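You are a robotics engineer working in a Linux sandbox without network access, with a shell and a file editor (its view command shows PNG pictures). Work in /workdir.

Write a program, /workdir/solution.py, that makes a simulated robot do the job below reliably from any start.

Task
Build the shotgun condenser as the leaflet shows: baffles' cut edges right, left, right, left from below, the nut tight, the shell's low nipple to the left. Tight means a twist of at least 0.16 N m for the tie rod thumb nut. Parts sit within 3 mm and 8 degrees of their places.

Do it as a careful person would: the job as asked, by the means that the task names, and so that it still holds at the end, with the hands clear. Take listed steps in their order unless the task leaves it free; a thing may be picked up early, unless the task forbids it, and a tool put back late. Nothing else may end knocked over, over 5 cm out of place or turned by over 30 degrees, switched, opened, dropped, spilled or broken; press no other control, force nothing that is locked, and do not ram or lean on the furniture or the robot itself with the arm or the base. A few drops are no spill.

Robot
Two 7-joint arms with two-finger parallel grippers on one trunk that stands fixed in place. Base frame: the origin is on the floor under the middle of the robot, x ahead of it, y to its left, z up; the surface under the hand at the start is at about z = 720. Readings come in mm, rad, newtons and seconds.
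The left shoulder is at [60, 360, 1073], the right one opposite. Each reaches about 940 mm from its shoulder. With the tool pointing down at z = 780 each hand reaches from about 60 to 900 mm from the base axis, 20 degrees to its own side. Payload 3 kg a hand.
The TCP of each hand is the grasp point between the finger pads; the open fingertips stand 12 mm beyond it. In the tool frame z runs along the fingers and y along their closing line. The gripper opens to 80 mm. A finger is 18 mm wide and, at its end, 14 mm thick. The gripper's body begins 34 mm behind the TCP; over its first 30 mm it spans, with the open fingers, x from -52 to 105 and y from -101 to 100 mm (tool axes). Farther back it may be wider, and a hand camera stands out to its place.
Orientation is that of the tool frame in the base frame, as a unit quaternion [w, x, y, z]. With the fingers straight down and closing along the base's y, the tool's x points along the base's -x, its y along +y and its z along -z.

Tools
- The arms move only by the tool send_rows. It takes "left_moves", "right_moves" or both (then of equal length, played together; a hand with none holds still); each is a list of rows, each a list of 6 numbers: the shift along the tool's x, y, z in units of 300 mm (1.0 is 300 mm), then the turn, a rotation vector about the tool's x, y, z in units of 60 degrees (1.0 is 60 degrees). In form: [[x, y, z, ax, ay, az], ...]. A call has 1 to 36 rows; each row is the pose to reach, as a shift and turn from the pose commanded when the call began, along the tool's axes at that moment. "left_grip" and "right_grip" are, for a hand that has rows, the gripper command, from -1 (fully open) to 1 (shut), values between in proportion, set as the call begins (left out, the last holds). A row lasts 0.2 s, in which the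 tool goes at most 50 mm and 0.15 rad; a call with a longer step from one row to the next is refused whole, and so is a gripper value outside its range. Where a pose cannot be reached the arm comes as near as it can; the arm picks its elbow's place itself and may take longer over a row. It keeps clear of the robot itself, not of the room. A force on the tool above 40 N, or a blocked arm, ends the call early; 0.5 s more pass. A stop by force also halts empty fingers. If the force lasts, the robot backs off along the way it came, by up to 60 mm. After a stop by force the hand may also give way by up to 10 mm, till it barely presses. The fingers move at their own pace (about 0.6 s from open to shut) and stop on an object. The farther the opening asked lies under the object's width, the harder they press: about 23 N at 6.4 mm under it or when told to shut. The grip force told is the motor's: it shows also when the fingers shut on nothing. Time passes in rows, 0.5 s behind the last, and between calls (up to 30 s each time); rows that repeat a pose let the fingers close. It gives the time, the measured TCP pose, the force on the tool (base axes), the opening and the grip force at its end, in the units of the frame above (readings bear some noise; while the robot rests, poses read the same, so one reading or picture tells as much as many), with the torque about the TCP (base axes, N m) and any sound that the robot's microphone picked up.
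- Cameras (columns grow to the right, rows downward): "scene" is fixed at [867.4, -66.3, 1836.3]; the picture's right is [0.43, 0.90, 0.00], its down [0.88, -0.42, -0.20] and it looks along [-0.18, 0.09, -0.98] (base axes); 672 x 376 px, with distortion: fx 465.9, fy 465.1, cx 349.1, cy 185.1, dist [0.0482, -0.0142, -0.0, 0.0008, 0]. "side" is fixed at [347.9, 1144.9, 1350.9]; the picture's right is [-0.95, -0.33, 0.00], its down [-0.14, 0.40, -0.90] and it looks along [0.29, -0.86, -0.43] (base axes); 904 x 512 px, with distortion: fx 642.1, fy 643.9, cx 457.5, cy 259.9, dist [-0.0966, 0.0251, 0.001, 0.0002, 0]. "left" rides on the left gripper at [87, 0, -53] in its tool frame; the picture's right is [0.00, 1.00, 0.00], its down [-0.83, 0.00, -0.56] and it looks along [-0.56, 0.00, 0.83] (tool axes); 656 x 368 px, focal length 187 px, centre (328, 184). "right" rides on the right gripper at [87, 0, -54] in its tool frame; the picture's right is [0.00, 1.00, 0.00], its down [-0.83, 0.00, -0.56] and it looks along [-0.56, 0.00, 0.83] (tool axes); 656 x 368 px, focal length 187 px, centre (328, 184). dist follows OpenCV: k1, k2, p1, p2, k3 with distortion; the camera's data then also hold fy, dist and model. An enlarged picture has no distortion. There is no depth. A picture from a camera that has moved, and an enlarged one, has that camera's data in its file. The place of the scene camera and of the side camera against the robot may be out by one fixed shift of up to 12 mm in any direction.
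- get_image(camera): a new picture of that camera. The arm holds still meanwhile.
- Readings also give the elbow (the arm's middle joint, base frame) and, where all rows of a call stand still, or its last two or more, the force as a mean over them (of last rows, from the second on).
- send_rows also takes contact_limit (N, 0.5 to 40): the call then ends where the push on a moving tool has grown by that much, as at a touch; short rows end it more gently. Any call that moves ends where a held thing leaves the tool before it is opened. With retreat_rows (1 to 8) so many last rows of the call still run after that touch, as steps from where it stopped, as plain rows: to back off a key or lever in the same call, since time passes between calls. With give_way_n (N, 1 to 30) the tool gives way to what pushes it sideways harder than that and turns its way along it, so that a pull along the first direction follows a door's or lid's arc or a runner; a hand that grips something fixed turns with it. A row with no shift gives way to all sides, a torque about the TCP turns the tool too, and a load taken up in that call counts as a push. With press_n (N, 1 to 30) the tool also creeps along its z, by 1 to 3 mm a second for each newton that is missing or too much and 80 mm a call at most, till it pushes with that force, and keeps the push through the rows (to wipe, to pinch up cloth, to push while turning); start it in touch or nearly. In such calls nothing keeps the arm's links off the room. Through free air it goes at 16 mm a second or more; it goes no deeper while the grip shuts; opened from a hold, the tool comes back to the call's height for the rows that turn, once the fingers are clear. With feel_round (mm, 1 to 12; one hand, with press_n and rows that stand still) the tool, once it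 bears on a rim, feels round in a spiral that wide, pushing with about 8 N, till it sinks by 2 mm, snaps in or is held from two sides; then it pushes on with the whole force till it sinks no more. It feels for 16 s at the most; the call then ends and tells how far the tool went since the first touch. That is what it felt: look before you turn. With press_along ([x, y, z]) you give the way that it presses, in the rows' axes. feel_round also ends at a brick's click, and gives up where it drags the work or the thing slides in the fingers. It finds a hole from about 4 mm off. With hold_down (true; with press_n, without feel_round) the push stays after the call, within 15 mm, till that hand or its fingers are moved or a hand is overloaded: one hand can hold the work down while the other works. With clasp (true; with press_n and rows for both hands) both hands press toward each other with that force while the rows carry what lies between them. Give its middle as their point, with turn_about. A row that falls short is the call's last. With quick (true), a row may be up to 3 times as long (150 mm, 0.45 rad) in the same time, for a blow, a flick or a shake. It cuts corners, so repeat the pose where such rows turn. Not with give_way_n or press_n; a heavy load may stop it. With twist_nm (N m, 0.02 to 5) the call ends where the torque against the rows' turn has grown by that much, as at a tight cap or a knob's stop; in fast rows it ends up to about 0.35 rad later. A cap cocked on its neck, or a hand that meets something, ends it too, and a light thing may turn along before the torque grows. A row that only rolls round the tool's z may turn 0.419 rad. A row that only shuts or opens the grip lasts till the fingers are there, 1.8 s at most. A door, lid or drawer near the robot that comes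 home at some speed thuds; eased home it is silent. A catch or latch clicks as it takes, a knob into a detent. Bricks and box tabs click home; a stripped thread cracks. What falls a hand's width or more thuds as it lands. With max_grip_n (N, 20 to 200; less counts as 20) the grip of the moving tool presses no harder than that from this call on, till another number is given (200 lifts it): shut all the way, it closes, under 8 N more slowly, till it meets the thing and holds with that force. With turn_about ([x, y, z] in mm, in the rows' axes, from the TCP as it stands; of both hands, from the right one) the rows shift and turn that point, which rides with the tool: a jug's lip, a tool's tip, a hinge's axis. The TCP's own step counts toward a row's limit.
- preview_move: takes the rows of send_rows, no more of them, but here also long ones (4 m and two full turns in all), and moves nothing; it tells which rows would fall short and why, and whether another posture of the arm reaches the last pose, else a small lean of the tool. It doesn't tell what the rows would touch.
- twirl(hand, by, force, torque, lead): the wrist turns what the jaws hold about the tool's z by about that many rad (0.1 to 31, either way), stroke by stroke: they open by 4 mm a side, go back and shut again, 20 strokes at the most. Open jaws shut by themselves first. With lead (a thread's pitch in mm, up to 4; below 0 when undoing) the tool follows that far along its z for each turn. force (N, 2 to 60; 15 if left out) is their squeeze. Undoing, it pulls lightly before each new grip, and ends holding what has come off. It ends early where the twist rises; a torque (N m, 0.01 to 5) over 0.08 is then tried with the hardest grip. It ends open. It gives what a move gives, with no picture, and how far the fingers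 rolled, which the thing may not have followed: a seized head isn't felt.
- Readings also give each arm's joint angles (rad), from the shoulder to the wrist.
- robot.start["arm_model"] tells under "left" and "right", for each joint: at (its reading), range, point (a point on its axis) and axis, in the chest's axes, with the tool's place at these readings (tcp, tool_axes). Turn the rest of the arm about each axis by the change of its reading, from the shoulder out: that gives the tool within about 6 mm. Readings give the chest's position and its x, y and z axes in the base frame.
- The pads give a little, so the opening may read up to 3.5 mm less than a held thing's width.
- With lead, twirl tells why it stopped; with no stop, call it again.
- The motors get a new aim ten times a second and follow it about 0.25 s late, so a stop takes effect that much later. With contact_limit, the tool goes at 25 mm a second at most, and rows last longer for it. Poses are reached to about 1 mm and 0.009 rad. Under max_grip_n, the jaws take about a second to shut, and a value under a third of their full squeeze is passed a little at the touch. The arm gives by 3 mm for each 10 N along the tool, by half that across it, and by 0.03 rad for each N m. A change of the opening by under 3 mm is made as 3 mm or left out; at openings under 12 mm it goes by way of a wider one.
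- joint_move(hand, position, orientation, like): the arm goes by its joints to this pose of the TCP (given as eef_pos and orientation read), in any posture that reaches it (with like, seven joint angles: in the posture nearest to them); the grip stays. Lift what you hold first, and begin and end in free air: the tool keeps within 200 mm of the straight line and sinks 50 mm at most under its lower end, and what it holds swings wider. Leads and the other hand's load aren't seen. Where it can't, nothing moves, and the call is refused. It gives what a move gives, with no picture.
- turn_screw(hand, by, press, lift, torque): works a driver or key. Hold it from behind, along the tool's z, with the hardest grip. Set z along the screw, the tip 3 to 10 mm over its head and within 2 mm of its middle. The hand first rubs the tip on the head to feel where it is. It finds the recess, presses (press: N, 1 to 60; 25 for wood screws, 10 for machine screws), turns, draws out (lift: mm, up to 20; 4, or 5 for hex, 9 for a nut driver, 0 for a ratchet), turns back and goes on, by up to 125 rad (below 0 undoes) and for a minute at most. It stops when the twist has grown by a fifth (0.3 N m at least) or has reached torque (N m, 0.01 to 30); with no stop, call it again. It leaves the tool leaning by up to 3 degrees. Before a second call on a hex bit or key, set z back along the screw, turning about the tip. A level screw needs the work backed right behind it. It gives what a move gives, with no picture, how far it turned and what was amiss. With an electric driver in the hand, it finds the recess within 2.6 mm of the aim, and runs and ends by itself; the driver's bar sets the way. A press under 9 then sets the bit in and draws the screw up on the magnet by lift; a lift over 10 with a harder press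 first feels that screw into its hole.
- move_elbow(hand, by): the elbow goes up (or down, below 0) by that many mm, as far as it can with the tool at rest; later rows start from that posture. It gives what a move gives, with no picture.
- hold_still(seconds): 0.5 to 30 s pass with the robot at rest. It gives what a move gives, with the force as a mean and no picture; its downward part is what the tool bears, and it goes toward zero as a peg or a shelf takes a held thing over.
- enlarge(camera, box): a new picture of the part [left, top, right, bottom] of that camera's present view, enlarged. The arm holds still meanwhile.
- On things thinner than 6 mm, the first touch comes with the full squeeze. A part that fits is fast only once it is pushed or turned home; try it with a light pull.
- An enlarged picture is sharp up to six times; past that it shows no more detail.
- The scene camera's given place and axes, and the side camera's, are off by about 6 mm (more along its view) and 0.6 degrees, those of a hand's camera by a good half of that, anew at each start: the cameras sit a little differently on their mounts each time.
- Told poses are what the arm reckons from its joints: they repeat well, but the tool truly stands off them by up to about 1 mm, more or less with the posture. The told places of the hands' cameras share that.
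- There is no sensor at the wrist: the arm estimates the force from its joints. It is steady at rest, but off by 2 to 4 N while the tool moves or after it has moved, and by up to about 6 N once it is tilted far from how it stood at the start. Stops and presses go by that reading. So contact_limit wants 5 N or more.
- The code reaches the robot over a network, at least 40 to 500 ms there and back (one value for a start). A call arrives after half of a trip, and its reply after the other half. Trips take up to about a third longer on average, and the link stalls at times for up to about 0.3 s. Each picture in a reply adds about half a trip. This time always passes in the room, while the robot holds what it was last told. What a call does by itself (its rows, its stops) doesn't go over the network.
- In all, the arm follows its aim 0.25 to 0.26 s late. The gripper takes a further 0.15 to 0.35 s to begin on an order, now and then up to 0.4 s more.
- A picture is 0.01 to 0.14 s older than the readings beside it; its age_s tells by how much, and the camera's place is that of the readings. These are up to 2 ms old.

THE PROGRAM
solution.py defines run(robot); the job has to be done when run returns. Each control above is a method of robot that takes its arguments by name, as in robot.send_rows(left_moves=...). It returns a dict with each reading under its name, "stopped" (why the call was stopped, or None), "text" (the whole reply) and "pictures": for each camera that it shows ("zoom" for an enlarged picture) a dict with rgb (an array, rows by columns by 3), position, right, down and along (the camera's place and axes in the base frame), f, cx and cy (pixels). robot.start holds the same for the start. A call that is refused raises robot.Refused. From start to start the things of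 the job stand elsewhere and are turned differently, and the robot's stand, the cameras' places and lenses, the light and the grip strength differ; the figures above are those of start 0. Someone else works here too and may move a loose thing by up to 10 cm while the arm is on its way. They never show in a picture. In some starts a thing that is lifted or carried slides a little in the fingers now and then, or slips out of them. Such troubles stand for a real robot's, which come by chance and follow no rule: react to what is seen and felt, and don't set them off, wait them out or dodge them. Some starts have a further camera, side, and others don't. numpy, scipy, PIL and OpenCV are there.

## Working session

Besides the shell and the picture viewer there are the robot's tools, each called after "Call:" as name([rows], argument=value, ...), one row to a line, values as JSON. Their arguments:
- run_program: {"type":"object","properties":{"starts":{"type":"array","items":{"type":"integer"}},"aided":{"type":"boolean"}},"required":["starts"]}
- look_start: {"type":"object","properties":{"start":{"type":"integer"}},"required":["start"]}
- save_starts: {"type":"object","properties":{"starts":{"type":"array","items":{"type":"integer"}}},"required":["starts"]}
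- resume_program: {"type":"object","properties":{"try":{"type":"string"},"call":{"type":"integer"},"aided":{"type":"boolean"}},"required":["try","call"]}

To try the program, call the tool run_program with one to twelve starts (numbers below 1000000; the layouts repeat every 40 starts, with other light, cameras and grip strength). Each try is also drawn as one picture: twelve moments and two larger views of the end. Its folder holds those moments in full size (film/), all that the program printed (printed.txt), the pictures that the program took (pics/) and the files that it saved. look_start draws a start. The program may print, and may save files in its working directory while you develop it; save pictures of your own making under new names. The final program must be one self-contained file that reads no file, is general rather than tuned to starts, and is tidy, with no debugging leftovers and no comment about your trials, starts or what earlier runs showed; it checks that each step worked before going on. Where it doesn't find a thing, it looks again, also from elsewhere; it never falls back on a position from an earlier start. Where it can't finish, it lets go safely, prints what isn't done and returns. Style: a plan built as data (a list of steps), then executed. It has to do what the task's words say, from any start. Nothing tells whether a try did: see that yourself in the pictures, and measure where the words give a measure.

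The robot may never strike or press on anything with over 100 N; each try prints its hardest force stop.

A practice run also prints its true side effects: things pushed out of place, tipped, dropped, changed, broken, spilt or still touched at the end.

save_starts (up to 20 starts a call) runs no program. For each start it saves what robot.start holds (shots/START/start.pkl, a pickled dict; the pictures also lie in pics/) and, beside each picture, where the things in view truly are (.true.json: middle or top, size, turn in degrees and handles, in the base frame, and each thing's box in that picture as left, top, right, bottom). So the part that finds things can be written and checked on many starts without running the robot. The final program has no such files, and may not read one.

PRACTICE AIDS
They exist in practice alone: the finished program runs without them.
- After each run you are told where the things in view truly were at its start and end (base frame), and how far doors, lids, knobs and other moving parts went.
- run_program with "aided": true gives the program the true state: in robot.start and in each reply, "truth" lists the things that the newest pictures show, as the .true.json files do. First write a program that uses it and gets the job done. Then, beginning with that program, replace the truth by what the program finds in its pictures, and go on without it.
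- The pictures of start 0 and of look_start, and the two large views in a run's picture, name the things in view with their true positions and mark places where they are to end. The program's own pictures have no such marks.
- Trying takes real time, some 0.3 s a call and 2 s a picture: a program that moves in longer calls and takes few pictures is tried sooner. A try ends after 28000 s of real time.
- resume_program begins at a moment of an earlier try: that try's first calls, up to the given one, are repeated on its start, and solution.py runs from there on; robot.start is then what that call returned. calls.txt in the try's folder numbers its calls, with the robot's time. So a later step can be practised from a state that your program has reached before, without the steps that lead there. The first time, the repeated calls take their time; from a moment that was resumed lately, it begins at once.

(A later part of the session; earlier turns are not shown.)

```bash
cd /workdir && cat src/30_vision.py
```

```text
# ---------------------------------------------------------------- matching shapes to pictures

def told_pose(picture):
    """The camera's pose as the picture gives it."""
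    u, _, vt = np.linalg.svd(np.array([picture["right"], picture["down"], picture["along"]], float).T)
    pose = shift(*picture["position"])
    pose[:3, :3] = u @ vt
    return pose


def pieced(tiles):
    """One picture of tiles that lie one above the other, their exposures evened out."""
    even = [tiles[0].astype(np.float32)]
    for tile in tiles[1:]:
        even.append(tile * np.median((even[-1][-2:].mean(0) + 1) / (tile[:2].mean(0) + 1), axis=0))
    whole = np.concatenate(even)
    return whole * np.mean(tiles) / whole.mean()


class View:
    """A picture and its camera in the station's frame; mount corrects the camera's told pose."""

    def __init__(self, picture, station, mount, blockers=None):
        self.told = inverse(station) @ told_pose(picture)
        self.camera = self.told @ mount
        self.focal = picture["f"]
        self.centre = np.array([picture["cx"], picture["cy"]], float)
        self.image = cv2.GaussianBlur(picture["rgb"].astype(np.float32), (0, 0), 0.8)
        self.size = np.array(self.image.shape[1::-1])
        self.blockers = blockers
        self.fields = {}

    @property
    def eye(self):
        return self.camera[:3, 3]

    def local(self, points):
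        return (np.asarray(points, float) - self.eye) @ self.camera[:3, :3]

    def project(self, points):
        local = self.local(points)
        return self.centre + self.focal * local[..., :2] / np.maximum(local[..., 2:], 1.0)

    def pixels_per_mm(self, point):
        return self.focal / max(self.local(point)[2], 20.0)

    def shows(self, pixels, margin=2):
        return ((pixels > margin) & (pixels < self.size - 1 - margin)).all(-1)

    def outline(self, shape, pose, blocked=True):
        """The shape's unhidden edge points, their pixels, and the edge's normals there."""
        points, tangents = shape.outline(pose, self.eye, self.blockers if blocked else None)
        pixels = self.project(points)
        along = unit(self.project(points + 0.1 * tangents) - pixels)
        return points, pixels, along[:, ::-1] * (1, -1)

    def edge_field(self, scale):
        """Edge strength (0 to 1) and doubled edge angle as a complex picture, shrunk by scale."""
        if scale not in self.fields:
            image = cv2.resize(self.image, None, fx=1 / scale, fy=1 / scale, interpolation=cv2.INTER_AREA)
            if scale > 1:
                image = cv2.GaussianBlur(image, (0, 0), 0.6)
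            slope = (cv2.Sobel(image, -1, 1, 0) + 1j * cv2.Sobel(image, -1, 0, 1)) / 8
            doubled = (slope * slope).sum(-1) / ((np.abs(slope) ** 2).sum(-1) + 16.0)
            self.fields[scale] = np.pad(doubled, 1).astype(np.complex64)
        return self.fields[scale]

    def samples(self, shape, pose, spacing, blocked=True):
        """Points and normals of the outline, no closer in the picture than about the spacing."""
        points, pixels, normals = self.outline(shape, pose, blocked)
        cells = np.round(pixels / (spacing * self.pixels_per_mm(pose[:3, 3])))
        chosen = np.sort(np.unique(cells @ (1, 1e4), return_index=True)[1])
        return points[chosen], normals[chosen]

    def agreement(self, shape, pose, offsets, tolerance, most_points):
        """How well the picture's edges follow the outline, for each offset of the pose."""
        points, normals = self.samples(shape, pose, tolerance, blocked=np.ptp(offsets) < 40)
        chosen = np.linspace(0, len(points) - 1, min(len(points), most_points)).astype(int)
        return self.support(points[chosen], normals[chosen], offsets, tolerance)

    def support(self, points, normals, offsets, tolerance):
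        """How well the picture has edges at the points, for each offset of them."""
        if len(points) < 8:
            return np.zeros(len(offsets))
        scale = int(np.clip(round(tolerance * self.pixels_per_mm(points.mean(0))), 1, 16))
        edge_field = self.edge_field(scale)
        local = (self.local(points)[None] + (offsets @ self.camera[:3, :3])[:, None]).astype(np.float32)
        zoom = np.float32(self.focal / scale) / np.maximum(local[..., 2], 1)
        origin = ((self.centre + 0.5) / scale + 1).astype(np.float32)
        columns = np.clip(local[..., 0] * zoom + origin[0], 0, edge_field.shape[1] - 1).astype(np.int32)
        rows = np.clip(local[..., 1] * zoom + origin[1], 0, edge_field.shape[0] - 1).astype(np.int32)
        expected = (normals[:, 0] - 1j * normals[:, 1]) ** 2
        return (edge_field[rows, columns] * expected.astype(np.complex64)).real.mean(1)

    def nearest_edges(self, pixels, normals, reach):
        """The signed distance along each normal to the likeliest edge, and a weight for it."""
        steps = np.arange(-reach - 1, reach + 1.01, 0.5)
        line = pixels[:, None] + normals[:, None] * steps[:, None]
        along = (normals[:, ::-1] * (1, -1))[:, None]
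        colours = sum(cv2.remap(self.image, (line + k * along).astype(np.float32), None, cv2.INTER_LINEAR,
                                borderMode=cv2.BORDER_REPLICATE) for k in (-1, 0, 1)) / 3
        slope = np.linalg.norm(colours[:, 2:] - colours[:, :-2], axis=2)
        before, here, after, steps = slope[:, :-2], slope[:, 1:-1], slope[:, 2:], steps[2:-2]
        merit = ((here >= after) & (here > before)) * np.minimum(here, 15) * np.exp(-(steps / reach) ** 2)
        best = np.arange(len(pixels)), merit.argmax(1)
        bend = np.minimum(before[best] - 2 * here[best] + after[best], -1e-6)
        distance = steps[best[1]] + np.clip(0.25 * (before[best] - after[best]) / bend, -0.5, 0.5)
        return distance, np.clip((here[best] - 1.5) / 5, 0, 1) * (merit[best] > 0)

    def constraints(self, shape, pose, reach_mm):
        """Edge points, how their pixels move across the edge per mm, their misses and weights."""
        points, pixels, normals = self.outline(shape, pose)
        shown = self.shows(pixels)
        if not shown.any():
            return np.zeros((0, 3)), np.zeros((0, 3)), np.zeros(0), np.zeros(0), np.zeros(0)
        points, pixels, normals = points[shown], pixels[shown], normals[shown]
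        reach = float(np.clip(round(reach_mm * self.pixels_per_mm(points.mean(0))), 2, 24))
        misses, weights = self.nearest_edges(pixels, normals, reach)
        depthwise = -((pixels - self.centre) * normals).sum(1, keepdims=True)
        slopes = np.hstack([self.focal * normals, depthwise]) / self.local(points)[:, 2:]
        return points, slopes @ self.camera[:3, :3].T, misses, weights, np.full(len(points), reach)


def motion_rows(points, slopes, pose):
    """How the edge pixels move with a twist in the pose's own axes."""
    axes = pose[:3, :3]
    return np.hstack([slopes @ axes, np.radians(np.cross(points - pose[:3, 3], slopes) @ axes)])


def robust_step(rows, misses, weights, reaches, spread, so_far):
    """The change that best explains the misses, held back by the prior's spread."""
    prior = 1 / np.maximum(spread, 1e-4) ** 2
    step = np.zeros(len(prior))
    for _ in range(6):
        trust = weights / (1 + (3 * (misses - rows @ step) / reaches) ** 2) ** 2
        step = np.linalg.solve((rows.T * trust) @ rows + np.diag(prior), (rows.T * trust) @ misses - prior * so_far)
    return step


def quality(views, shape, pose):
    """The share of the outline that the pictures bear out, from about 0 to 1."""
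    return float(np.mean([v.agreement(shape, pose, np.zeros((1, 3)), 0.25, 999)[0] for v in views]))


def refine(views, shape, pose, spread, pivot=None, reach=2.0):
    """Fits the pose to the edges; spread is its doubt as a twist about the pivot's axes."""
    pivot = pose if pivot is None else pivot
    relative, total = inverse(pivot) @ pose, np.zeros(6)
    for reach_mm in np.geomspace(reach, 0.35, 7):
        found = [v.constraints(shape, pivot @ relative, reach_mm) for v in views]
        points, slopes, *rest = map(np.concatenate, zip(*found))
        step = robust_step(motion_rows(points, slopes, pivot), *rest, np.array(spread, float), total)
        pivot, total = pivot @ twist(step), total + step
    return pivot @ relative


def search(views, shape, poses, offsets, tolerance, count=1, most_points=70):
    """The best matches among the poses, each tried at all offsets, as (score, pose)."""
    matches = []
    for pose in poses:
        scores = sum(v.agreement(shape, pose, offsets, tolerance, most_points) for v in views) / len(views)
        for _ in range(count):
            best = scores.argmax()
            matches.append((float(scores[best]), shift(*offsets[best]) @ pose))
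            scores[np.linalg.norm(offsets - offsets[best], axis=1) < 5 * tolerance] = -1
    return sorted(matches, key=lambda match: -match[0])


def grid(step, x=0.0, y=0.0, z=0.0):
    """Offsets within the given distances from zero."""
    axes = [step * np.arange(-int(size / step), int(size / step) + 1) for size in (x, y, z)]
    return np.stack(np.meshgrid(*axes), -1).reshape(-1, 3)


def calibrate(views, pose):
    """The base's pose and the camera's mount that together fit views from several sides."""
    spread = np.array([20, 20, 20, 0.1, 0.1, 5, 4, 4, 4, 0.5, 0.5, 0.5])
    mount, total = np.eye(4), np.zeros(12)
    seen = [search([v], BASE, [pose], grid(1.0, 14, 14), 1.0, most_points=200)[0][1] for v in views]
    for stage, reach_mm in enumerate((0, 0, 2.5, 2.0, 1.5, 1.0, 0.7, 0.5, 0.4, 0.4)):
        blocks = []
        for view, rough in zip(views, seen):
            points, slopes, misses, weights, reaches = view.constraints(BASE, pose, reach_mm)
            if stage < 2:
                view_shift = view.told @ inverse(view.camera) @ (pose[:3, 3].tolist() + [1])
                misses = slopes @ (view.camera[:3, :3] @ view.told[:3, :3].T @ (rough[:3, 3] - view_shift[:3]))
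                weights, reaches = np.full(len(points), 0.005), np.full(len(points), 60.0)
            rows = np.hstack([motion_rows(points, slopes, pose), -motion_rows(points, slopes, view.camera)])
            blocks.append((rows, misses, weights, reaches))
        step = robust_step(*map(np.concatenate, zip(*blocks)), spread, total)
        pose, mount, total = pose @ twist(step[:6]), mount @ twist(step[6:]), total + step
        for view in views:
            view.camera = view.told @ mount
    return pose, mount
```

```bash
cd /workdir && cat src/35_finding.py
```

```text
# ---------------------------------------------------------------- finding parts

LEVELS = (TABLE_Z, 0.0, 6.0, PIN_SEAT_Z, PLATE_Z, FLANGE_Z, PLUG_Z)
LEVEL_FIT, FREE_FIT = (3, 3, 0.3, 0, 0, 8), (3, 3, 3, 8, 8, 8)
FIRM_HOLD, LOOSE_HOLD = (0.5, 0.5, 0.5, 0.4, 0.4, 1.5), (4, 1, 4, 0.7, 8, 4)


def credit(view, part):
    """A weight for a match, small where much of it is hidden or where a lying part has the wrong colour."""
    body = 0.2 * part.middle + 0.8 * part.cloud
    pixels = view.project(body)
    columns, rows = pixels[view.shows(pixels) & ~view.blockers.hide(body, view.eye)].astype(int).T
    red, green, blue = view.image[rows, columns].T
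    tinted = green > 1.53 * blue + 5 if part.kind.brass else (red > 1.3 * blue) | (red > np.maximum(248, blue + 15))
    return min(1.0, 2.5 * len(red) / len(body)) * (min(1.0, 3 * tinted.sum() / max(len(red), 1)) if part.lies else 1.0)


def evidence(view, part):
    """How surely the picture shows the part, from about 0 to 1; neither its ends nor its sides are enough."""
    body, pose = part.kind.body, part.pose
    whole, shown = (view.samples(body, pose, 2.0, blocked) for blocked in (False, True))
    score = min(quality([view], body, pose), float(view.support(*shown, np.zeros((1, 3)), 0.25)[0]))
    return score * min(1.0, len(shown[0]) / (0.55 * len(whole[0]) + 1)) * credit(view, part)


def best_of(view, parts):
    return max(((evidence(view, part), part) for part in parts), key=lambda match: match[0], default=(0.0, None))


def borne(view, part):
    """The part, slid along the line of sight onto each top that can bear it."""
    sight = part.middle - view.eye
    for level in LEVELS:
        moved = Part(part.kind, shift(*sight * (level - part.cloud[:, 2].min()) / sight[2]) @ part.pose)
        foot = np.array([[*moved.middle[:2], level]])
        if GROUND.solids.distance(moved.cloud) > -4 and GROUND.solids.distance(foot) < 3.5:
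            yield moved


def spun(view, part, span=180):
    """The part, turned about its axis if its side features then match better."""
    shape = part.kind.shape
    if part.kind.plain is None:
        return part
    spins = [part.pose @ turn(Z, angle) for angle in range(-span, span + 1, 2)]
    rough = sorted(spins, key=lambda pose: -view.agreement(shape, pose, np.zeros((1, 3)), 0.8, 999)[0])
    fits = [refine([view], shape, pose, (0, 0, 0, 0, 0, 5), reach=1.5) for pose in (part.pose, *rough[:4])]
    return Part(part.kind, max(fits, key=lambda pose: quality([view], shape, pose)))


def fitted(view, part, spread):
    kind = part.kind
    return Part(kind, refine([view], kind.body, part.pose, spread, shift(*part.middle), 1.5 * kind.tolerance))


def centred(view, part):
    """The part, slid and swung a little on its level to where it matches best."""
    kind = part.kind
    swings = [0] if not part.lies else np.arange(-4.5, 5, 1.5) if kind.is_long else range(-90, 90, 6)
    poses = [about(part.middle, turn(Z, swing)) @ part.pose for swing in swings]
    offsets = grid(kind.tolerance / 2, 4 * kind.tolerance, 4 * kind.tolerance)
    return Part(kind, search([view], kind.body, poses, offsets, kind.tolerance / 2)[0][1])


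def levelled(view, rough):
    """The best fit on a level top near a rough pose, as (evidence, part)."""
    starts = [centred(view, part) for part in borne(view, centred(view, rough))] or [rough]
    start_of = {twin: start for start in starts for twin in look_alikes(fitted(view, start, LEVEL_FIT))}
    score, best = best_of(view, start_of)
    return score, Part(rough.kind, raised(best.pose, (start_of[best].pose - best.pose)[2, 3]))


def leanings(view, part):
    """Rough matches of the part, tipped and lifted in the ways that change its picture least."""
    kind, sight = part.kind, unit(view.eye - part.middle)
    across = unit(np.cross(sight, part.pose[:3, 2]))
    poses = [about(part.middle, turn(apply(turn(sight, heading), across), angle)) @ part.pose
             for heading in range(0, 360, 30) for angle in (6, 12, 19, 27, 36)]
    sideways = grid(kind.tolerance / 2, 2 * kind.tolerance, 2 * kind.tolerance)
    offsets = np.concatenate([sideways + depth * sight for depth in range(-12, 25, 4)])
    return [Part(kind, pose) for _, pose in search([view], kind.body, poses, offsets, kind.tolerance / 2)[:3]]


def look_alikes(part):
    """The part, and for a baffle the turns that leave its holes where they are."""
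    turns = (0, 90, 180, 270) if part.kind is BAFFLE else (0,)
    return [Part(part.kind, part.pose @ turn(Z, angle)) for angle in turns]


def settled(view, rough, thorough=False):
    """The best fit near a rough pose, as (evidence, part): on a level top, or else propped up by something."""
    score, level = levelled(view, rough)
    sprawls = rough.kind.is_flat or (rough.lies and rough.kind.is_long)
    starts = [level] + (leanings(view, level) if thorough and sprawls and 0.2 < score < 0.8 else [])
    fits = [fitted(view, fitted(view, start, FREE_FIT), FREE_FIT) for start in starts]
    fits = [fit for fit in fits if -4 < GROUND.solids.distance(fit.cloud) < (15 if sprawls else 2.5)]
    free_score, free = best_of(view, [twin for fit in fits for twin in look_alikes(fit)])
    return (free_score, free) if free_score > score + 0.15 else (score, level)


def ground_level(places):
    """The height of the base, the mat or the table."""
    def within(xs, ys):
        return ((places > (xs[0], ys[0])) & (places < (xs[1], ys[1]))).all(1)

    radii = np.hypot(*places.T)
    return np.select([radii < PLUG_RADIUS, radii < FLANGE_RADIUS, within(PLATE_X, PLATE_Y), within(MAT_X, MAT_Y)],
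                     [PLUG_Z, FLANGE_Z, PLATE_Z, 0.0], TABLE_Z)


def pieces(middle, half, largest):
    """The middles of equal pieces of an area, and their half size."""
    counts = np.ceil(np.divide(half, largest)).astype(int)
    size = np.divide(half, counts)
    return [middle + (2 * np.array(k) + 1) * size - half for k in np.ndindex(*counts)], size


def leads(view, kind, middle, half, tilts, level=None):
    """Matches of a kind of part in an area, as (evidence, part)."""
    places, size = pieces(middle, half, 50)
    matches = []
    for place in places:
        offsets = grid(kind.tolerance, *size + kind.tolerance)
        offsets[:, 2] = ground_level(offsets[:, :2] + place) if level is None else level
        poses = [shift(*place) @ rest for rest in kind.rests(tilts)]
        matches += search([view], kind.body, poses, offsets, kind.tolerance, count=4)
    distinct = []
    for part in [Part(kind, pose) for score, pose in sorted(matches, key=lambda m: -m[0])[:200] if score > 0.2]:
        if len(distinct) < 8 and all(np.linalg.norm(part.middle - other.middle) > 6 for other in distinct):
            distinct += [part] if credit(view, part) > 0.75 else []
    return [settled(view, part) for part in distinct]


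def identified(view, part):
    """The best fit where a part is thought to be, as (evidence, part); if that is poor, in each attitude."""
    kind = part.kind
    score, seen = settled(view, part, thorough=True)
    for tilt in kind.attitudes if score < 0.75 else ():
        for other in leads(view, kind, part.middle[:2], (10, 10), [tilt], part.cloud[:, 2].min()):
            if other[0] > score + 0.05:
                score, seen = other
    return score, spun(view, seen)


def in_fingers(view, part, tool):
    """The best fit of a held part, as (quality, part); it may have slid or tipped between the pads."""
    kind, shape = part.kind, part.kind.body

    def weight(pose):
        """Small for a flat part seen edge on, which fits any straight line."""
        facing = abs(unit(view.eye - pose[:3, 3]) @ pose[:3, 2])
        return np.sqrt(min(1.0, facing / 0.3)) if kind.is_flat else 1.0

    pivot = tool @ shift(z=4)
    tips = np.arange(-60, 60.1, np.clip(150 / kind.height, 1.5, 3))
    poses = [pivot @ turn(Y, tip) @ inverse(pivot) @ part.pose for tip in tips]
    matches = search([view], shape, poses, grid(1.0, 10, 0, 14) @ tool[:3, :3].T, 1.0, most_points=120)
    slid = sorted(matches, key=lambda match: -match[0] * weight(match[1]))[:3]
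    trials = [(1.0, part.pose, FIRM_HOLD), (0.96, part.pose, LOOSE_HOLD)]
    trials += [(0.87, pose, LOOSE_HOLD) for _, pose in slid]
    fits = [(odds, refine([view], shape, pose, spread, pivot)) for odds, pose, spread in trials]
    note("fits", *[f"{quality([view], shape, f):.2f}{show(inverse(pivot) @ f @ inverse(part.pose) @ pivot)}" for _, f in fits[:3]])  #dev
    best = max(fits, key=lambda fit: fit[0] * quality([view], shape, fit[1]) * weight(fit[1]))[1]
    return quality([view], shape, best), spun(view, Part(kind, best), 16)


def bundle_twist(view, base):
    """How far the tubes' tops are turned about the rod, as (quality, angle)."""
    poses = [base @ shift(z=TUBE_TOP_Z) @ turn(Z, angle) for angle in np.arange(-18, 18.1, 1.5)]
    rough = search([view], TUBE_TOPS, poses, grid(0.5, 2.5, 2.5), 0.5, most_points=999)[0][1]
    pose = refine([view], TUBE_TOPS, rough, (1, 1, 0.05, 0, 0, 2), reach=0.8)
    return quality([view], TUBE_TOPS, pose), rotation_of(inverse(base) @ pose)[2]
```

```bash
cd /workdir && cat src/40_hand.py src/50_holds.py
```

```text
# ---------------------------------------------------------------- the hands

SHOULDERS = {"left": (60, 360, 1073), "right": (60, -360, 1073)}
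EASIEST_YAW = {"left": -45, "right": 45}
UPPER_ARM, FOREARM, WRIST_BACK, WRIST_OFFSET = 326.0, 393.0, 207.0, 88.0
WRIST_YAW_RANGE, LEAST_WRIST_BEND = 150.0, -13.0
TABLE_HEIGHT, UNWINDING_HEIGHT, FULL_OPENING = 720.0, 1120.0, 80.0


class Mishap(Exception):
    """Something did not go as planned; the step is to be tried again."""


class Hand:
    """An arm with its gripper and camera. Its poses are given in the station's frame."""

    def __init__(self, robot, side):
        self.robot, self.side = robot, side
        self.mount, self.calibrated = np.eye(4), False
        self.unreached, self.shortfalls = [], 0
        self.set_station(shift(z=TABLE_HEIGHT - TABLE_Z))
        self.read(robot.start)
        self.aim = self.measured
        self.first_pose, self.first_joints = self.measured, robot.start[f"{side}_joint angles"]
        self.lens = robot.start["pictures"][side]
        self.camera_in_tool = inverse(self.measured) @ told_pose(self.lens)

    def read(self, reply):
        w, *xyz = reply[f"{self.side}_orientation"]
        self.measured = shift(*reply[f"{self.side}_eef_pos"])
        self.measured[:3, :3] = Rotation.from_quat([*xyz, w]).as_matrix()
        self.gap = reply[f"{self.side}_finger_gap"]
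        self.reply = reply

    def follow(self, reply, aim=None):
        """Takes in a reply; the aim is kept only where the arm has got there."""
        self.read(reply)
        arrived = aim is not None and not reply["stopped"] and np.less(apart(aim, self.measured), (1.8, 1.0)).all()
        self.aim = aim if arrived else self.measured

    @property
    def pose(self):
        return inverse(self.station) @ self.aim

    @property
    def fingers(self):
        return finger_shape(round(self.gap)).solids.at(self.pose)

    def set_station(self, station):
        self.station, self.shoulder = station, apply(inverse(station), SHOULDERS[self.side])

    def heading(self, position):
        return bearing(position - self.shoulder)

    def yaw_strain(self, pose):
        return wrap(tool_angles(pose)[0] - self.heading(pose[:3, 3]) - EASIEST_YAW[self.side])

    def coordinates(self, pose):
        """Position, yaw, pitch and roll, with the yaw counted within the wrist's range."""
        angles = tool_angles(pose)
        angles[0] = wrap(angles[0], self.heading(pose[:3, 3]) + EASIEST_YAW[self.side])
        return np.r_[pose[:3, 3], angles]

    def wrist(self, pose):
        """The way from the shoulder to the wrist at this pose."""
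        flange = apply(pose, -WRIST_BACK * Z) - self.shoulder
        return flange - WRIST_OFFSET * unit(flange - (flange @ pose[:3, 2]) * pose[:3, 2])

    def reach_left(self, pose):
        """How much farther the arm could stretch at this pose."""
        return UPPER_ARM + FOREARM - np.linalg.norm(self.wrist(pose))

    def wrist_bend(self, pose):
        """How far the tool is bent down from the line of the forearm."""
        wrist = self.wrist(pose)
        span = np.linalg.norm(wrist)
        cosine = (span ** 2 + FOREARM ** 2 - UPPER_ARM ** 2) / (2 * span * FOREARM)
        return angle_between(wrist, pose[:3, 2]) - np.degrees(np.arccos(min(cosine, 1.0)))

    def reaches(self, pose):
        return (self.reach_left(pose) > 3 and abs(self.yaw_strain(pose)) < WRIST_YAW_RANGE
                and self.wrist_bend(pose) > LEAST_WRIST_BEND
                and not any(np.less(apart(pose, other), (150, 20)).all() for other in self.unreached))

    def within_reach(self, pose):
        """The pose, drawn toward the shoulder as far as it has to be."""
        inward = unit((self.shoulder - pose[:3, 3]) * (1, 1, 0))
        while self.reach_left(pose) < 8:
            pose = shift(*3 * inward) @ pose
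        return pose

    def path(self, poses, step, step_angle=7.3):
        """Poses in small steps from the first of the given ones through the others."""
        corners, steps = [self.coordinates(pose) for pose in poses], []
        for a, b in zip(corners, corners[1:]):
            count = max(np.linalg.norm(b[:3] - a[:3]) / step, np.linalg.norm(b[3:] - a[3:]) / step_angle)
            steps += list(np.linspace(a, b, int(count + 0.9999) + 1)[1:])
        return [shift(*c[:3]) @ tool_turn(*c[3:]) for c in steps or corners[-1:]]

    def rows(self, poses):
        changes = [inverse(self.pose) @ pose for pose in poses]
        return [np.r_[change[:3, 3] / 300, rotation_of(change) / 60].tolist() for change in changes]

    def send(self, rows, opening=None, **options):
        if opening is not None:
            options[f"{self.side}_grip"] = 1 - 2 * min(opening, FULL_OPENING) / FULL_OPENING
        return self.robot.send_rows(**{f"{self.side}_moves": rows}, **options)

    def move(self, *poses, step=45.0, opening=None, feel=None):
        """Goes through the poses. With feel, a touch of that many N ends the move and is reported."""
        options = {} if feel is None else {"contact_limit": feel}
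        while poses:
            steps = self.path([self.pose, *poses], step)
            rows = list(itertools.takewhile(lambda row: np.linalg.norm(row[3:]) < 2.6, self.rows(steps[:36])))
            goal, poses = steps[len(rows) - 1], steps[len(rows):]
            self.follow(self.send(rows, opening, **options), self.station @ goal)
            stopped = self.reply["stopped"]
            if stopped and (feel is None or "left the tool" in stopped):
                raise Mishap(stopped)
            if stopped:
                return True
            if np.greater(apart(self.pose, goal), (3, 2)).any(): note("SHORT", show(goal), show(self.pose), len(poses), self.reply[self.side + "_joint angles"])  #dev
            if np.greater(apart(self.pose, goal), (40, 20) if poses else (5, 3)).any():
                self.unreached.append(goal)
                self.shortfalls += 1
                raise Mishap("the arm fell short")
        return False

    def unwind(self):
        """Brings the arm back by its joints to the posture in which it began."""
        x, y, z, w = Rotation.from_matrix(self.first_pose[:3, :3]).as_quat()
        position = [*self.first_pose[:2, 3], UNWINDING_HEIGHT]
        self.follow(self.robot.joint_move(hand=self.side, position=position, orientation=[w, x, y, z],
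                                          like=list(self.first_joints)))
        self.shortfalls = 0
        note("unwind", show(self.pose), told(self.reply), self.reply[self.side + "_joint angles"])  #dev

    def grip(self, opening):
        """Opens or shuts the fingers; where a force cuts that short, the hand gives way and they go on."""
        for _ in range(3):
            self.follow(self.send([[0.0] * 6], opening), self.aim)
            if not self.reply["stopped"]:
                return

    def feel_in(self):
        """Feels round for the way down, with a part that bears on a rim."""
        down = -self.pose[2, :3]
        self.follow(self.send([[0.0] * 6] * 3, press_n=10, feel_round=3, press_along=down.tolist()))
        note("FEEL", [l for l in self.reply["text"].splitlines() if not l.startswith(("left", "right", "chest", "clock"))])  #dev

    def twirl(self, torque, pitch):
        """Turns a nut down its thread, stroke by stroke; tells whether the twist has risen."""
        self.follow(self.robot.twirl(hand=self.side, by=31, force=15, torque=torque, lead=pitch))
        note("twirl", show(self.pose), self.gap, told(self.reply))  #dev
        return bool(self.reply["stopped"])

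    def roll(self, degrees, torque):
        """Turns the tool slowly about its own axis; tells whether that much twist has stopped it."""
        before = self.pose  #dev
        poses = [self.pose @ turn(Z, angle) for angle in range(3, degrees + 1, 3)]
        self.follow(self.send(self.rows(poses), twist_nm=torque))
        note("roll", torque, rotation_of(inverse(before) @ self.pose)[2], self.gap, self.reply[self.side + "_finger_force"], self.reply[self.side + "_moment"], self.reply["stopped"])  #dev
        return "torque" in (self.reply["stopped"] or "")

    def look(self, points, blockers, tiles=1):
        """A picture that just shows the points, pieced together from so many enlargements at the most."""
        size = np.array(self.lens["rgb"].shape[1::-1], float)
        local = apply(inverse(self.pose @ self.camera_in_tool @ self.mount), points)
        pixels = (self.lens["cx"], self.lens["cy"]) + self.lens["f"] * local[:, :2] / np.maximum(local[:, 2:], 20)
        low, high = np.clip([pixels.min(0) - 2, pixels.max(0) + 2], 0, size)
        tile = size * np.clip(max((high - low) / size / (1, tiles)), 1 / 6, 0.99)
        count = int(np.clip(np.ceil((high - low)[1] / tile[1] - 0.01), 1, size[1] // tile[1]))
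        whole = tile * (1, count)
        corner = np.clip((low + high - whole) / 2, 0, size - whole)
        boxes = [np.r_[corner + tile * (0, k), corner + tile * (1, k + 1)].tolist() for k in range(count)]
        pictures = [self.robot.enlarge(camera=self.side, box=box)["pictures"]["zoom"] for box in boxes]
        self.tiles = pictures  #dev
        picture = dict(pictures[-1], cy=pictures[0]["cy"], rgb=pieced([p["rgb"] for p in pictures]))
        self.aim = told_pose(picture) @ inverse(self.camera_in_tool)
        return View(picture, self.station, self.mount, blockers + self.fingers)
# ---------------------------------------------------------------- choosing how to hold a part

END_PITCHES = (0, 8, 16, 26, 36, 45, 55, 62, 70)
SIDE_PITCHES = (45, 55, 64, 73, 82, 90, 98, 107, 116, 125, 135, 145)
# How far beside the pads' middle and beyond the TCP the part's axis may lie, with a cost for each.
BITES = [(1.5 * abs(side) + cost, side, bite) for side in (0, 3, -3, 5.5, -5.5)
         for bite, cost in ((4, 0), (7, 4), (9.5, 14))] + [(40, 0, 11.9)]
HEADROOM, RELEASE_GAP, SHOVE_GAP = 14.0, 6.0, 8.0


@functools.lru_cache(maxsize=None)
def hand_shape(opening):
    return finger_shape(opening).joined(PALM)


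@functools.lru_cache(maxsize=None)
def hold_pose(height, pitch, side, bite):
    """The tool's pose when its pads take a part's axis at that height."""
    return shift(z=height) @ tool_turn(0, pitch) @ shift(-side, 0, -bite)


def lowest_point(tool):
    return apply(tool, hand_shape(40).cloud)[:, 2].min()


def overhead(tool, top, kind=None, hold=None):
    """The tool's pose raised till the hand and what it holds pass over the given top."""
    lowest = lowest_point(tool)
    if hold is not None:
        lowest = min(lowest, apply(tool @ inverse(hold), kind.shape.cloud)[:, 2].min())
    return raised(tool, max(0.0, top + HEADROOM - lowest))


def cheapest(options, work_out, bound=np.inf):
    """The best of (cost, option) pairs, where work_out gives an option's further cost and its result."""
    best = None
    for cost, option in sorted(options, key=lambda pair: pair[0]):
        if cost >= bound:
            break
        further, result = work_out(option)
        if cost + further < bound:
            bound, best = cost + further, result
    return (np.inf, None) if best is None else (bound, best)


def crowding(room, tool, opening):
    """A cost for how near the hand comes to other things on its way down to a pose."""
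    gap = 3.0
    if room.solids.distance(apply(tool, hand_shape(round(opening)).cloud[::7])) < 0.8:
        return np.inf
    for height in (0, 12, 40):
        gap = min(gap, room.clearance(hand_shape(round(opening)), raised(tool, height)))
        if gap < 0.8:
            return np.inf
    return 10 * (3 - gap)


def turning(hand, tool):
    return abs(wrap(tool_angles(tool)[0] - hand.heading(tool[:3, 3]))) / 25


@dataclass(eq=False)
class Drop:
    """A way of letting go of a part."""
    target: object
    hold: np.ndarray                # the hold for which it was chosen
    pose: np.ndarray                # the part's pose as it is let go
    rest: np.ndarray                # the pose in which it is then to stay
    run: float                      # how far above its release it may first meet something
    on_touch: bool                  # whether it is pushed down till it bears

    @property
    def tool(self):
        return self.pose @ self.hold

    def with_hold(self, hold):
        """The same for a hold that differs only by a turn about the part's axis."""
        change = self.hold @ inverse(hold)
        return replace(self, hold=hold, pose=self.pose @ change, rest=self.rest @ change)


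@dataclass(eq=False)
class Seat:
    """A part's place in the condenser; the heights are those of its underside."""
    pose: np.ndarray
    entry: float                    # where it first meets something
    releases: tuple                 # where it may be let go, the best first; from above its seat it slides down
    steepest: float = 50.0          # the most that the tool may be pitched
    yaws: tuple = tuple(range(0, 360, 15))
    over_tubes: bool = False
    final, lying, play = True, False, 1.0

    def drops(self, kind, hold):
        if angle_between(hold[:3, 2], -Z) > self.steepest:
            return
        spins = range(0, 360, kind.period) if kind.period else np.subtract(self.yaws, tool_angles(hold)[0])
        for rank, height in enumerate(self.releases):
            for rest in [self.pose @ turn(Z, spin) for spin in spins]:
                pose = raised(rest, height - rest[2, 3])
                yield 6 * rank, Drop(self, hold, pose, rest, self.entry - height, height <= rest[2, 3])

    def aftermath(self, hand, room, part):
        return 0.0


@dataclass(eq=False)
class Stand:
    """A place on the mat where a part can be stood up or laid down, to be taken anew."""
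    pose: np.ndarray
    lying: bool
    final, over_tubes, play = False, False, 2.5

    def drops(self, kind, hold):
        def tilted(angle):
            return resting(kind.shape, turn(Y, angle) @ turn(Z, -tool_angles(hold)[0]) @ shift(*-kind.middle))

        tilts = [side * tilt for tilt in kind.attitudes if 45 < tilt < 135 for side in (1, -1)] if self.lying else [0]
        for tilt, lean in itertools.product(tilts, sorted({kind.lean * share for share in (0, 0.5, -0.5, 1, -1)})):
            pose, rest = tilted(tilt + lean), tilted(tilt)
            if lowest_point(pose @ hold) > 0.8:
                cost = abs(lean) + angle_between((pose @ hold)[:3, 2], -Z) / 4
                for place in [self.pose @ turn(Z, yaw) for yaw in range(0, 360, 30)]:
                    yield cost, Drop(self, hold, place @ pose, place @ rest, 0.0, True)

    def aftermath(self, hand, room, part):
        """A cost for taking the part again from here, by its top."""
        if room.solids.distance(part.cloud + 6 * Z) < 5.5:
            return np.inf
        if not self.lying:
            return 0.0
        tool = shift(*apply(part.pose, part.kind.grips[0] * Z)) @ tool_turn(bearing(part.pose[:2, 2]), -45)
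        tool = raised(tool, max(0.0, 3 - lowest_point(tool)))
        if not hand.reaches(tool):
            return np.inf
        rolls_to_edge = abs(part.pose[1, 2])
        return crowding(room, tool, part.kind.width + 12) + turning(hand, tool) + 15 * rolls_to_edge


@dataclass(eq=False)
class Carry:
    hand: Hand
    part: Part
    hold: np.ndarray                # the tool's pose in the part's frame
    opening: float
    drop: Drop                      # None for a part that is only to be set aside
    seat: Seat = None               # None for a part that is only to be cleared away
    twist: float = 0.0              # of the tubes that it is to go over
    mishaps: int = 0

    @property
    def pick(self):
        return self.part.pose @ self.hold


class Chooser:
    """Chooses holds with which a hand can take a part of one kind and bring it to one of the targets."""

    def __init__(self, hand, part, targets, room, top):
        self.hand, self.kind, self.origin, self.targets, self.top = hand, part.kind, part.middle, targets, top
        self.rooms = {target: room.near(target.pose[:3, 3], 330) for target in targets}
        self.known_drops = {}

    def reaches(self, tool, hold):
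        return self.hand.reaches(tool) and self.hand.reaches(overhead(tool, self.top, self.kind, hold))

    def drop(self, hold):
        """The best way of letting go with this hold, as (cost, drop)."""
        def work_out(drop):
            if not self.reaches(drop.tool, hold):
                return np.inf, None
            room, eye = self.rooms[drop.target], (drop.tool @ self.hand.camera_in_tool)[:3, 3]
            cost = crowding(room, drop.tool, self.kind.width + RELEASE_GAP)
            if cost < np.inf:
                cost += drop.target.aftermath(self.hand, room, Part(self.kind, drop.rest))
                cost += 25 * room.solids.hide(apply(drop.pose, self.kind.shape.cloud[::3]), eye).mean()
            return cost, drop

        options = []
        for target in self.targets:
            detour = 0.0 if target.final else np.linalg.norm(target.pose[:3, 3] - self.origin) / 20
            options += [(cost + detour + turning(self.hand, drop.tool), drop)
                        for cost, drop in target.drops(self.kind, hold)]
        return cheapest(options, work_out)

    def styles(self):
        """The holds about the part's x axis, with their costs: on its top, or for laying it down on its side."""
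        lying = self.targets[0].lying
        heights, pitches = (self.kind.grips, SIDE_PITCHES) if lying else (self.kind.grips[:1], END_PITCHES)
        for height, pitch, (cost, side, bite) in itertools.product(heights, pitches, BITES):
            cost += abs(height - self.kind.height / 2) / 3 if lying else pitch
            for signed in {pitch, -pitch}:
                yield cost, (height, signed, side, bite)

    def picks(self, part):
        """The holds that the hand can reach on the part as it lies, with their costs."""
        styles = list(self.styles())
        for pose in part.poses():
            level = bearing(pose[2, :2]) if np.hypot(*pose[2, :2]) > 0.1 and self.kind is not BAFFLE else 0.0
            for spin in np.add(self.kind.spins, level):
                spun_pose = pose @ turn(Z, spin)
                for cost, style in styles if abs(spun_pose[2, 1]) < 0.3 else ():
                    tool = spun_pose @ hold_pose(*style)
                    if tool[2, 2] < -0.6 and self.hand.reaches(tool):
                        lean = angle_between(tool[:3, 2], -Z) / 4 + 30 * abs(spun_pose[2, 1])
                        yield cost + lean + turning(self.hand, tool), (pose, spin, style)

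    def carry(self, part, room, bound=np.inf):
        """The best way of taking the part from among the room's other things, as (cost, carry)."""
        kind, room = self.kind, room.near(part.middle, 330)

        def work_out(option):
            pose, spin, style = option
            hold = turn(Z, spin) @ hold_pose(*style)
            key = style, round(spin % kind.period, 1) if kind.period else 0
            if self.known_drops.get(key, (0,))[0] == np.inf or not self.reaches(pose @ hold, hold):
                return np.inf, None
            gaps = [(0, kind.width + 12), (6, kind.width + 6)]
            cost, opening = cheapest(gaps, lambda gap: (crowding(room, pose @ hold, gap), gap))
            if opening is None or kind.shape.clearance(hand_shape(round(kind.width + 8)), hold) < 0:
                return np.inf, None
            if key not in self.known_drops:
                self.known_drops[key] = self.drop(hold)
            drop_cost, drop = self.known_drops[key]
            pinches_more = room.clearance(finger_shape(round(kind.width - 3)), pose @ hold) < 0
            cost += 50 * pinches_more
            return cost + drop_cost, drop and Carry(self.hand, Part(kind, pose), hold, opening, drop.with_hold(hold))

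        return cheapest(self.picks(part), work_out, bound)

    def grab(self, part, room, bound=np.inf):
        """The best rough hold across a part, just to set it aside, as (cost, carry)."""
        room, cloud = room.near(part.middle, 330), part.cloud
        deepest = max(cloud[:, 2].min() + 1, part.middle[2] - 12)

        def work_out(option):
            yaw, pitch, lift, margin = option
            tool = shift(*part.middle) @ tool_turn(yaw, pitch)
            across = apply(inverse(tool), cloud)[:, 1]
            tool = tool @ shift(y=(across.min() + across.max()) / 2)
            tool = raised(tool, deepest + lift - apply(tool, finger_shape(40).cloud)[:, 2].min())
            hold, opening = inverse(part.pose) @ tool, np.ptp(across) + margin
            if opening > FULL_OPENING or not self.reaches(tool, hold) or part.kind.shape.clearance(PALM, hold) < 0:
                return np.inf, None
            cost = crowding(room, tool, opening) + turning(self.hand, tool) + np.ptp(across) / 4
            return cost, Carry(self.hand, Part(part.kind, part.pose), hold, opening, None)

        lifts = [lift for lift in (0, 2, 5, 9) if deepest + lift < cloud[:, 2].max() - 1]
        options = itertools.product(range(0, 360, 15), (0, 16, -16, 36, -36), lifts, (12, 6))
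        return cheapest([(abs(o[1]) + 14 * o[2] - o[3], o) for o in options], work_out, bound)

    def shove(self, part, room):
        """The shortest push by shut fingers to where a part can be held, as (cost, (hand, pose, way))."""
        cloud, fist = part.cloud, hand_shape(0)

        def at_foot(place, yaw, pitch=0):
            tool = shift(*place) @ tool_turn(yaw, pitch)
            return raised(tool, cloud[:, 2].min() + 2 - lowest_point(tool))

        @functools.lru_cache(maxsize=None)
        def stroke(heading):
            for length in range(20, 500, 20):
                way = apply(turn(Z, heading), length * X)
                if room.solids.distance(cloud + way + 2 * Z) < -2:
                    return None
                holds = [at_foot(part.middle + way, heading + yaw) for yaw in ((0,) if part.lies else (0, 90, -90))]
                if any(crowding(room, hold, part.kind.width + 10) < np.inf for hold in holds):
                    return way

        def work_out(option):
            heading, yaw, pitch, aside = option
            way = stroke(heading)
            if way is None:
                return np.inf, None
            tool = at_foot(part.middle + apply(turn(Z, heading), aside * Y), heading + yaw, pitch)
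            tips = apply(tool, finger_shape(0).cloud)
            ahead = (tips[tips[:, 2] < cloud[:, 2].max() + 2] @ unit(way)).max() - (cloud @ unit(way)).min()
            first = shift(*-(ahead + SHOVE_GAP) * unit(way)) @ tool
            poses = [shift(*share * way) @ first for share in np.linspace(0, 1, 9)]
            if all(self.reaches(pose, None) and room.clearance(fist, pose) > 0.8 for pose in poses):
                return np.linalg.norm(way) / 5 + turning(self.hand, first), (self.hand, first, way)
            return np.inf, None

        axis = bearing(part.pose[:2, 2]) if part.lies else 0.0
        swings = (0, 7, -7, 180, 187, 173) if part.lies else range(0, 360, 30)
        options = itertools.product(swings, (90, -90, 0, 180), (0, 12, -12, 16, 24, -24, 35),
                                    (0, 3.5, -3.5, 6, -6, 8.5, -8.5))
        return cheapest([(30 * bool(swing % 180) + abs(pitch) / 4 + 3 * abs(aside), (axis + swing, yaw, pitch, aside))
                         for swing, yaw, pitch, aside in options], work_out)
```

```bash
cd /workdir && cat src/60_bench.py
```

```text
# ---------------------------------------------------------------- the bench: looking and moving about

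OTHER_SIDE = {"left": "right", "right": "left"}
PARKING = {"left": (380, 450, 1050), "right": (380, -450, 1050)}
FIRST_LOOKOUTS = [(560, -150, 1060), (480, 50, 1060), (660, -300, 1060)]
AREAS = {"left": ((-25, 215), (175, 300)), "right": ((45, -275), (255, 215))}
OUTSKIRTS = [((-60, 0), (180, 150)), ((240, 0), (130, 150)), ((0, 520), (240, 130)), ((45, -560), (280, 130))]
VANTAGES = [(0, 0, 300), (30, 240, 260), (-40, -240, 260)]
CARRYING_GAP, CARRYING_STEP, LANE_X, LANE_END = 22.0, 30.0, (-40, 40), 100.0


def corners(middle, half, heights=(TABLE_Z, 30)):
    return np.array(list(itertools.product(*zip(np.subtract(middle, half), np.add(middle, half)), heights)), float)


def around(points, margin):
    return np.concatenate([points + margin * way for way in (X, Y, Z, -X, -Y, -Z)])


class Bench:
    """What is known of the parts, and the hand that is at work."""

    def __init__(self, robot):
        self.robot = robot
        self.hands = {side: Hand(robot, side) for side in SHOULDERS}
        self.hand = None
        self.loose, self.built = [], []
        self.carry = None           # the part in the fingers
        self.released = None        # a part let go over its seat, and not yet seen there
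        self.lost_at = {}           # for each kind, where a part of it went missing
        self.snags = Shape()        # unseen things that the fingers have met
        self.ghosts = []            # parts that were seen, but then were not there
        self.patience = 0           # the tries left for the present step

    @property
    def top(self):
        return max([ROD_TIP_Z] + [part.cloud[:, 2].max() for part in self.built])

    def others(self, without=None):
        return [part for part in self.loose + self.built if part is not without]

    @property
    def held(self):
        return Part(self.carry.part.kind, self.hand.pose @ inverse(self.carry.hold))

    def room(self, without=None):
        return with_parts(GROUND.joined(easel_shape(self.loose)), self.others(without))

    def known(self, kind):
        return [part for part in self.loose if part.kind is kind]

    def look(self, points, without=None, tiles=1):
        return self.hand.look(points, with_parts(GROUND, self.others(without)).solids, tiles)

    def overhead(self, tool):
        load = (self.carry.part.kind, self.carry.hold) if self.carry else ()
        return overhead(tool, self.top, *load)

    def ascent(self, end):
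        """Poses that take the hand straight up to the end, gently at first."""
        start = self.hand.pose
        return [raised(start, h) for h in (2, 5, 10, 18, 30) if start[2, 3] + h < end[2, 3]] + [end]

    def is_close(self, pose):
        return np.linalg.norm((pose - self.hand.pose)[:2, 3]) < 25 and apart(self.hand.pose, pose)[1] < 10

    def travel(self, pose, opening=None):
        """Goes up, over everything, and straight down to the pose."""
        hand = self.hand
        if self.is_close(pose):
            return hand.move(pose, opening=opening)
        start, arrival = self.overhead(hand.pose), self.overhead(pose)
        way = [hand.within_reach(self.overhead(step)) for step in hand.path([start, arrival], 40, 7)[:-1]]
        return hand.move(*self.ascent(start), *way, arrival, pose, opening=opening)

    def lane(self, tool):
        """The bends of a way to a pose that runs along the middle of the mat, beside the loose parts, not over them."""
        hand, (x0, y0, _) = self.hand, self.held.middle
        start, end = hand.coordinates(hand.pose), hand.coordinates(tool)
        run = end[1] - start[1]
        if abs(run) < LANE_END:
            return []
        x, y, _ = np.concatenate([part.cloud for part in self.loose] + [np.zeros((0, 3))]).T
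        passed, nearest = x[(y - y0) * (y - y0 - run) < 0], np.clip(x0, *LANE_X)

        def merit(lane):
            return min(np.abs(passed - lane).min(initial=99) - self.held.kind.width / 2, 0) - abs(lane - nearest) / 20

        aside, along = max([nearest, *range(-50, 51, 10)], key=merit) - x0, run - np.copysign(LANE_END, run)
        shares = np.array([abs(aside), abs(aside) + abs(along)]) / (abs(aside) + abs(run))
        return [shift(*start[:3] + (aside, ahead, 0)) @ tool_turn(*(start + share * (end - start))[3:])
                for ahead, share in zip((0, along), shares)]

    def convey(self, tool):
        """Carries the held part to above a pose, low where there is room."""
        hand, room, held = self.hand, self.room(), self.held
        load = hand_shape(round(hand.gap)).joined(held.kind.shape, inverse(self.carry.hold))
        askew = np.hypot(*(held.middle - hand.pose[:3, 3])[:2]) > 15
        dangle = np.linalg.norm(held.cloud - hand.pose[:3, 3], axis=1).max() if askew else 0.0
        dangling = Shape.circle(held.kind.width / 2, -dangle, 8)[0]

        def lowest(pose):
            pose = self.overhead(resting(load, pose))
            while True:
                spare = min(room.clearance(load, pose), room.solids.distance(dangling + pose[:3, 3])) - CARRYING_GAP
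                if spare < 3:
                    return pose
                pose = raised(pose, -spare)

        way = hand.path([hand.pose, *self.lane(tool), tool], CARRYING_STEP, 7)
        way = [hand.within_reach(step) for step in way[:-1]]
        way = [lowest(step) for step in (hand.pose, *way, tool)]
        heights = maximum_filter1d([step[2, 3] for step in way], 3, mode="nearest")
        heights = np.minimum(np.maximum.accumulate(heights), np.maximum.accumulate(heights[::-1])[::-1])
        first, *way, last = [raised(step, height - step[2, 3]) for step, height in zip(way, heights)]
        note("convey", [int(h) for h in heights])  #dev
        hand.move(*self.ascent(first), *map(hand.within_reach, way), lowest(last), step=CARRYING_STEP + 2)

    def park(self):
        self.travel(inverse(self.hand.station) @ shift(*PARKING[self.hand.side]) @ DOWN, FULL_OPENING)

    def use(self, side):
        """Makes this the hand at work, with the other one out of the way."""
        if self.hand is not self.hands[side]:
            self.hand = self.hands[OTHER_SIDE[side]]
            self.park()
            self.hand = self.hands[side]
        if not self.hand.calibrated:
            self.calibrate()

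    def find_base(self):
        """Finds the base roughly, and sets the station's frame there."""
        hand = self.hand
        for lookout in FIRST_LOOKOUTS:
            self.travel(inverse(hand.station) @ shift(*lookout) @ DOWN, FULL_OPENING)
            middle = hand.pose[:2, 3] + (120, 90)
            view = hand.look(corners(middle, (260, 260)), Solids([]))
            poses = [shift(*middle + step) for step in itertools.product((-120, 0, 120), repeat=2)]
            score, pose = search([view], BASE, poses, grid(2.5, 60, 60), 2.5, most_points=120)[0]
            note("base", score, show(hand.station @ pose))  #dev
            if score > 0.5:
                return hand.set_station(hand.station @ pose)
        raise Mishap("the base is not to be seen")

    def calibrate(self):
        """Looks at the base from several sides, to learn where it is and how the camera sits."""
        hand, other = self.hand, self.hands[OTHER_SIDE[self.hand.side]]
        if not other.calibrated:
            self.find_base()
        heading, views = hand.heading(np.zeros(3)), []
        for yaw, pitch, back in ((65, 0, 60), (0, -30, 130), (-65, 0, 60), (0, 25, 50)):
            position = apply(turn(Z, heading), (-back - abs(yaw) / 5, -yaw / 2.5, 200))
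            self.travel(self.hand.within_reach(shift(*position) @ tool_turn(heading + yaw, pitch)), FULL_OPENING)
            views.append(hand.look(corners((0, 0), (65, 95)), with_parts(Shape(), self.built).solids))
        pose, mount = calibrate(views, np.eye(4))
        note("calibrated", hand.side, show(hand.station @ pose), show(mount), quality(views, BASE, pose))  #dev
        if quality(views, BASE, pose) < 0.5:
            raise Mishap("the pictures of the base do not agree")
        hand.set_station(hand.station @ pose)
        hand.mount, hand.calibrated = mount, True
        if not other.calibrated:
            other.set_station(hand.station)

    def confirm(self, part):
        """Looks closely at a part that is thought to lie somewhere; if it is there, gives the evidence."""
        view = self.look(around(part.cloud, 12), without=part)
        score, seen = identified(view, part)
        note("confirm", part.kind.name, score, show(part.pose), "->", show(seen.pose))  #dev
        if score < part.kind.sure:
            return None
        part.pose = seen.pose
        return score

    def examine(self, part):
        """Goes close to a part to confirm it, from a second side if need be."""
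        for swing in (40, -40):
            above = self.overhead(shift(*part.middle) @ tool_turn(self.hand.heading(part.middle) + swing))
            self.travel(self.hand.within_reach(above), FULL_OPENING)
            if self.confirm(part):
                return True
        return False

    def forget(self, part):
        """Notes that a part is not where it was thought to be."""
        self.loose.remove(part)
        self.ghosts.append(part)
        self.lost_at[part.kind] = part.middle

    def is_new(self, part, score=1.0):
        """Whether a sighting is neither of a known thing nor one that has misled too often."""
        misled = sum(ghost.kind is part.kind and np.linalg.norm(ghost.middle - part.middle) < 5
                     and abs(ghost.tilt - part.tilt) < 30 for ghost in self.ghosts)
        return (misled < (2 if score < 0.8 else 4)
                and all(np.linalg.norm(other.middle - part.middle) > 6 for other in self.others())
                and with_parts(BASE, self.others()).solids.distance(part.middle[None]) > 0.5)

    def sightings(self, kind, middle, half):
        """Parts of a kind that seem to lie in an area, the upright ones first, as (evidence, part)."""
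        cells, size = pieces(middle, half, np.multiply(kind.tolerance, (55, 95)))
        views = [self.look(corners(cell, size + 5 + kind.height / 3)) for cell in cells]
        for tilts in (list(kind.attitudes)[:1], list(kind.attitudes)[1:]):
            found = []
            for view, cell in zip(views, cells):
                view.blockers += with_parts(Shape(), self.known(kind)).solids
                found += [match for match in leads(view, kind, cell, size, tilts) if match[0] > 0.38]
            found.sort(key=lambda match: -match[0])
            note("leads", kind.name, tilts, [(round(a, 2), p.middle.round().astype(int).tolist()) for a, p in found[:8]])  #dev
            for _, part in found[:8]:
                if self.is_new(part) and (score := self.confirm(part)) and self.is_new(part, score):
                    yield score, part

    def overlook(self, middle, half, vantage):
        """Takes a hand to a vantage over an area."""
        if self.hand is None or abs(middle[1]) > 150:
            self.use("left" if middle[1] > 0 else "right")
        lookout = shift(middle[0] - half[0] + 150, middle[1]) @ shift(*vantage) @ DOWN
        self.travel(self.hand.within_reach(lookout), FULL_OPENING)

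    def scan(self, kind, wanted, area, vantage, beyond_doubt=1.0):
        """Looks over an area, from a vantage, till the wanted number of parts of a kind is known."""
        middle, half = np.array(area, float)
        self.overlook(middle, half, vantage)
        for home in kind.homes:
            part = Part(kind, home)
            if (abs(part.middle[:2] - middle) < half).all() and self.is_new(part):
                self.loose += [part] if (score := self.confirm(part)) and self.is_new(part, score) else []
        doubtful, sightings = [], self.sightings(kind, middle, half)
        while len(self.known(kind)) < wanted and (sighting := next(sightings, None)):
            if sighting[0] > beyond_doubt:
                self.loose.append(sighting[1])
            else:
                doubtful.append(sighting)
        for _, part in sorted(doubtful, key=lambda sighting: -sighting[0])[:4]:
            if len(self.known(kind)) < wanted and self.is_new(part):
                (self.loose if self.examine(part) and self.is_new(part) else self.ghosts).append(part)

    def review(self, area):
        """Looks again at the parts in an area, and for those of them that a falling part has struck."""
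        middle, half = np.array(area, float)
        self.overlook(middle, half, VANTAGES[0])
        near = [part for part in self.loose if (abs(part.middle[:2] - middle) < half).all()]
        moved = [part for part in near if not self.confirm(part)]
        counts = {part.kind: len(self.known(part.kind)) for part in moved}
        self.loose = [part for part in self.loose if part not in moved]
        note("REVIEW moved", [part.kind.name for part in moved])  #dev
        for kind in sorted(counts, key=lambda kind: -kind.width):
            self.scan(kind, counts[kind], area, VANTAGES[0])

    def find(self, kind, wanted, side):
        """Looks for parts of a kind where one went missing and on their side; longer if none is known."""
        places, lost = [(AREAS[side], vantage) for vantage in VANTAGES], self.lost_at.pop(kind, None)
        if lost is not None:
            near = [((lost[:2], (150, 150)), vantage) for vantage in VANTAGES]
            places = near[:2] + places[:1] + near[2:] + places[1:]
        for k, (area, vantage) in enumerate(places):
            if len(self.known(kind)) >= (wanted if k < 3 else 1):
                return
            if k == 1:
                self.review(area)
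            self.scan(kind, wanted, area, vantage)

    def comb(self, kind, side):
        """Looks for a part of a kind everywhere else."""
        for vantage, area in itertools.product(VANTAGES, OUTSKIRTS + [AREAS[OTHER_SIDE[side]]]):
            if not self.known(kind):
                self.scan(kind, 1, area, vantage)
```

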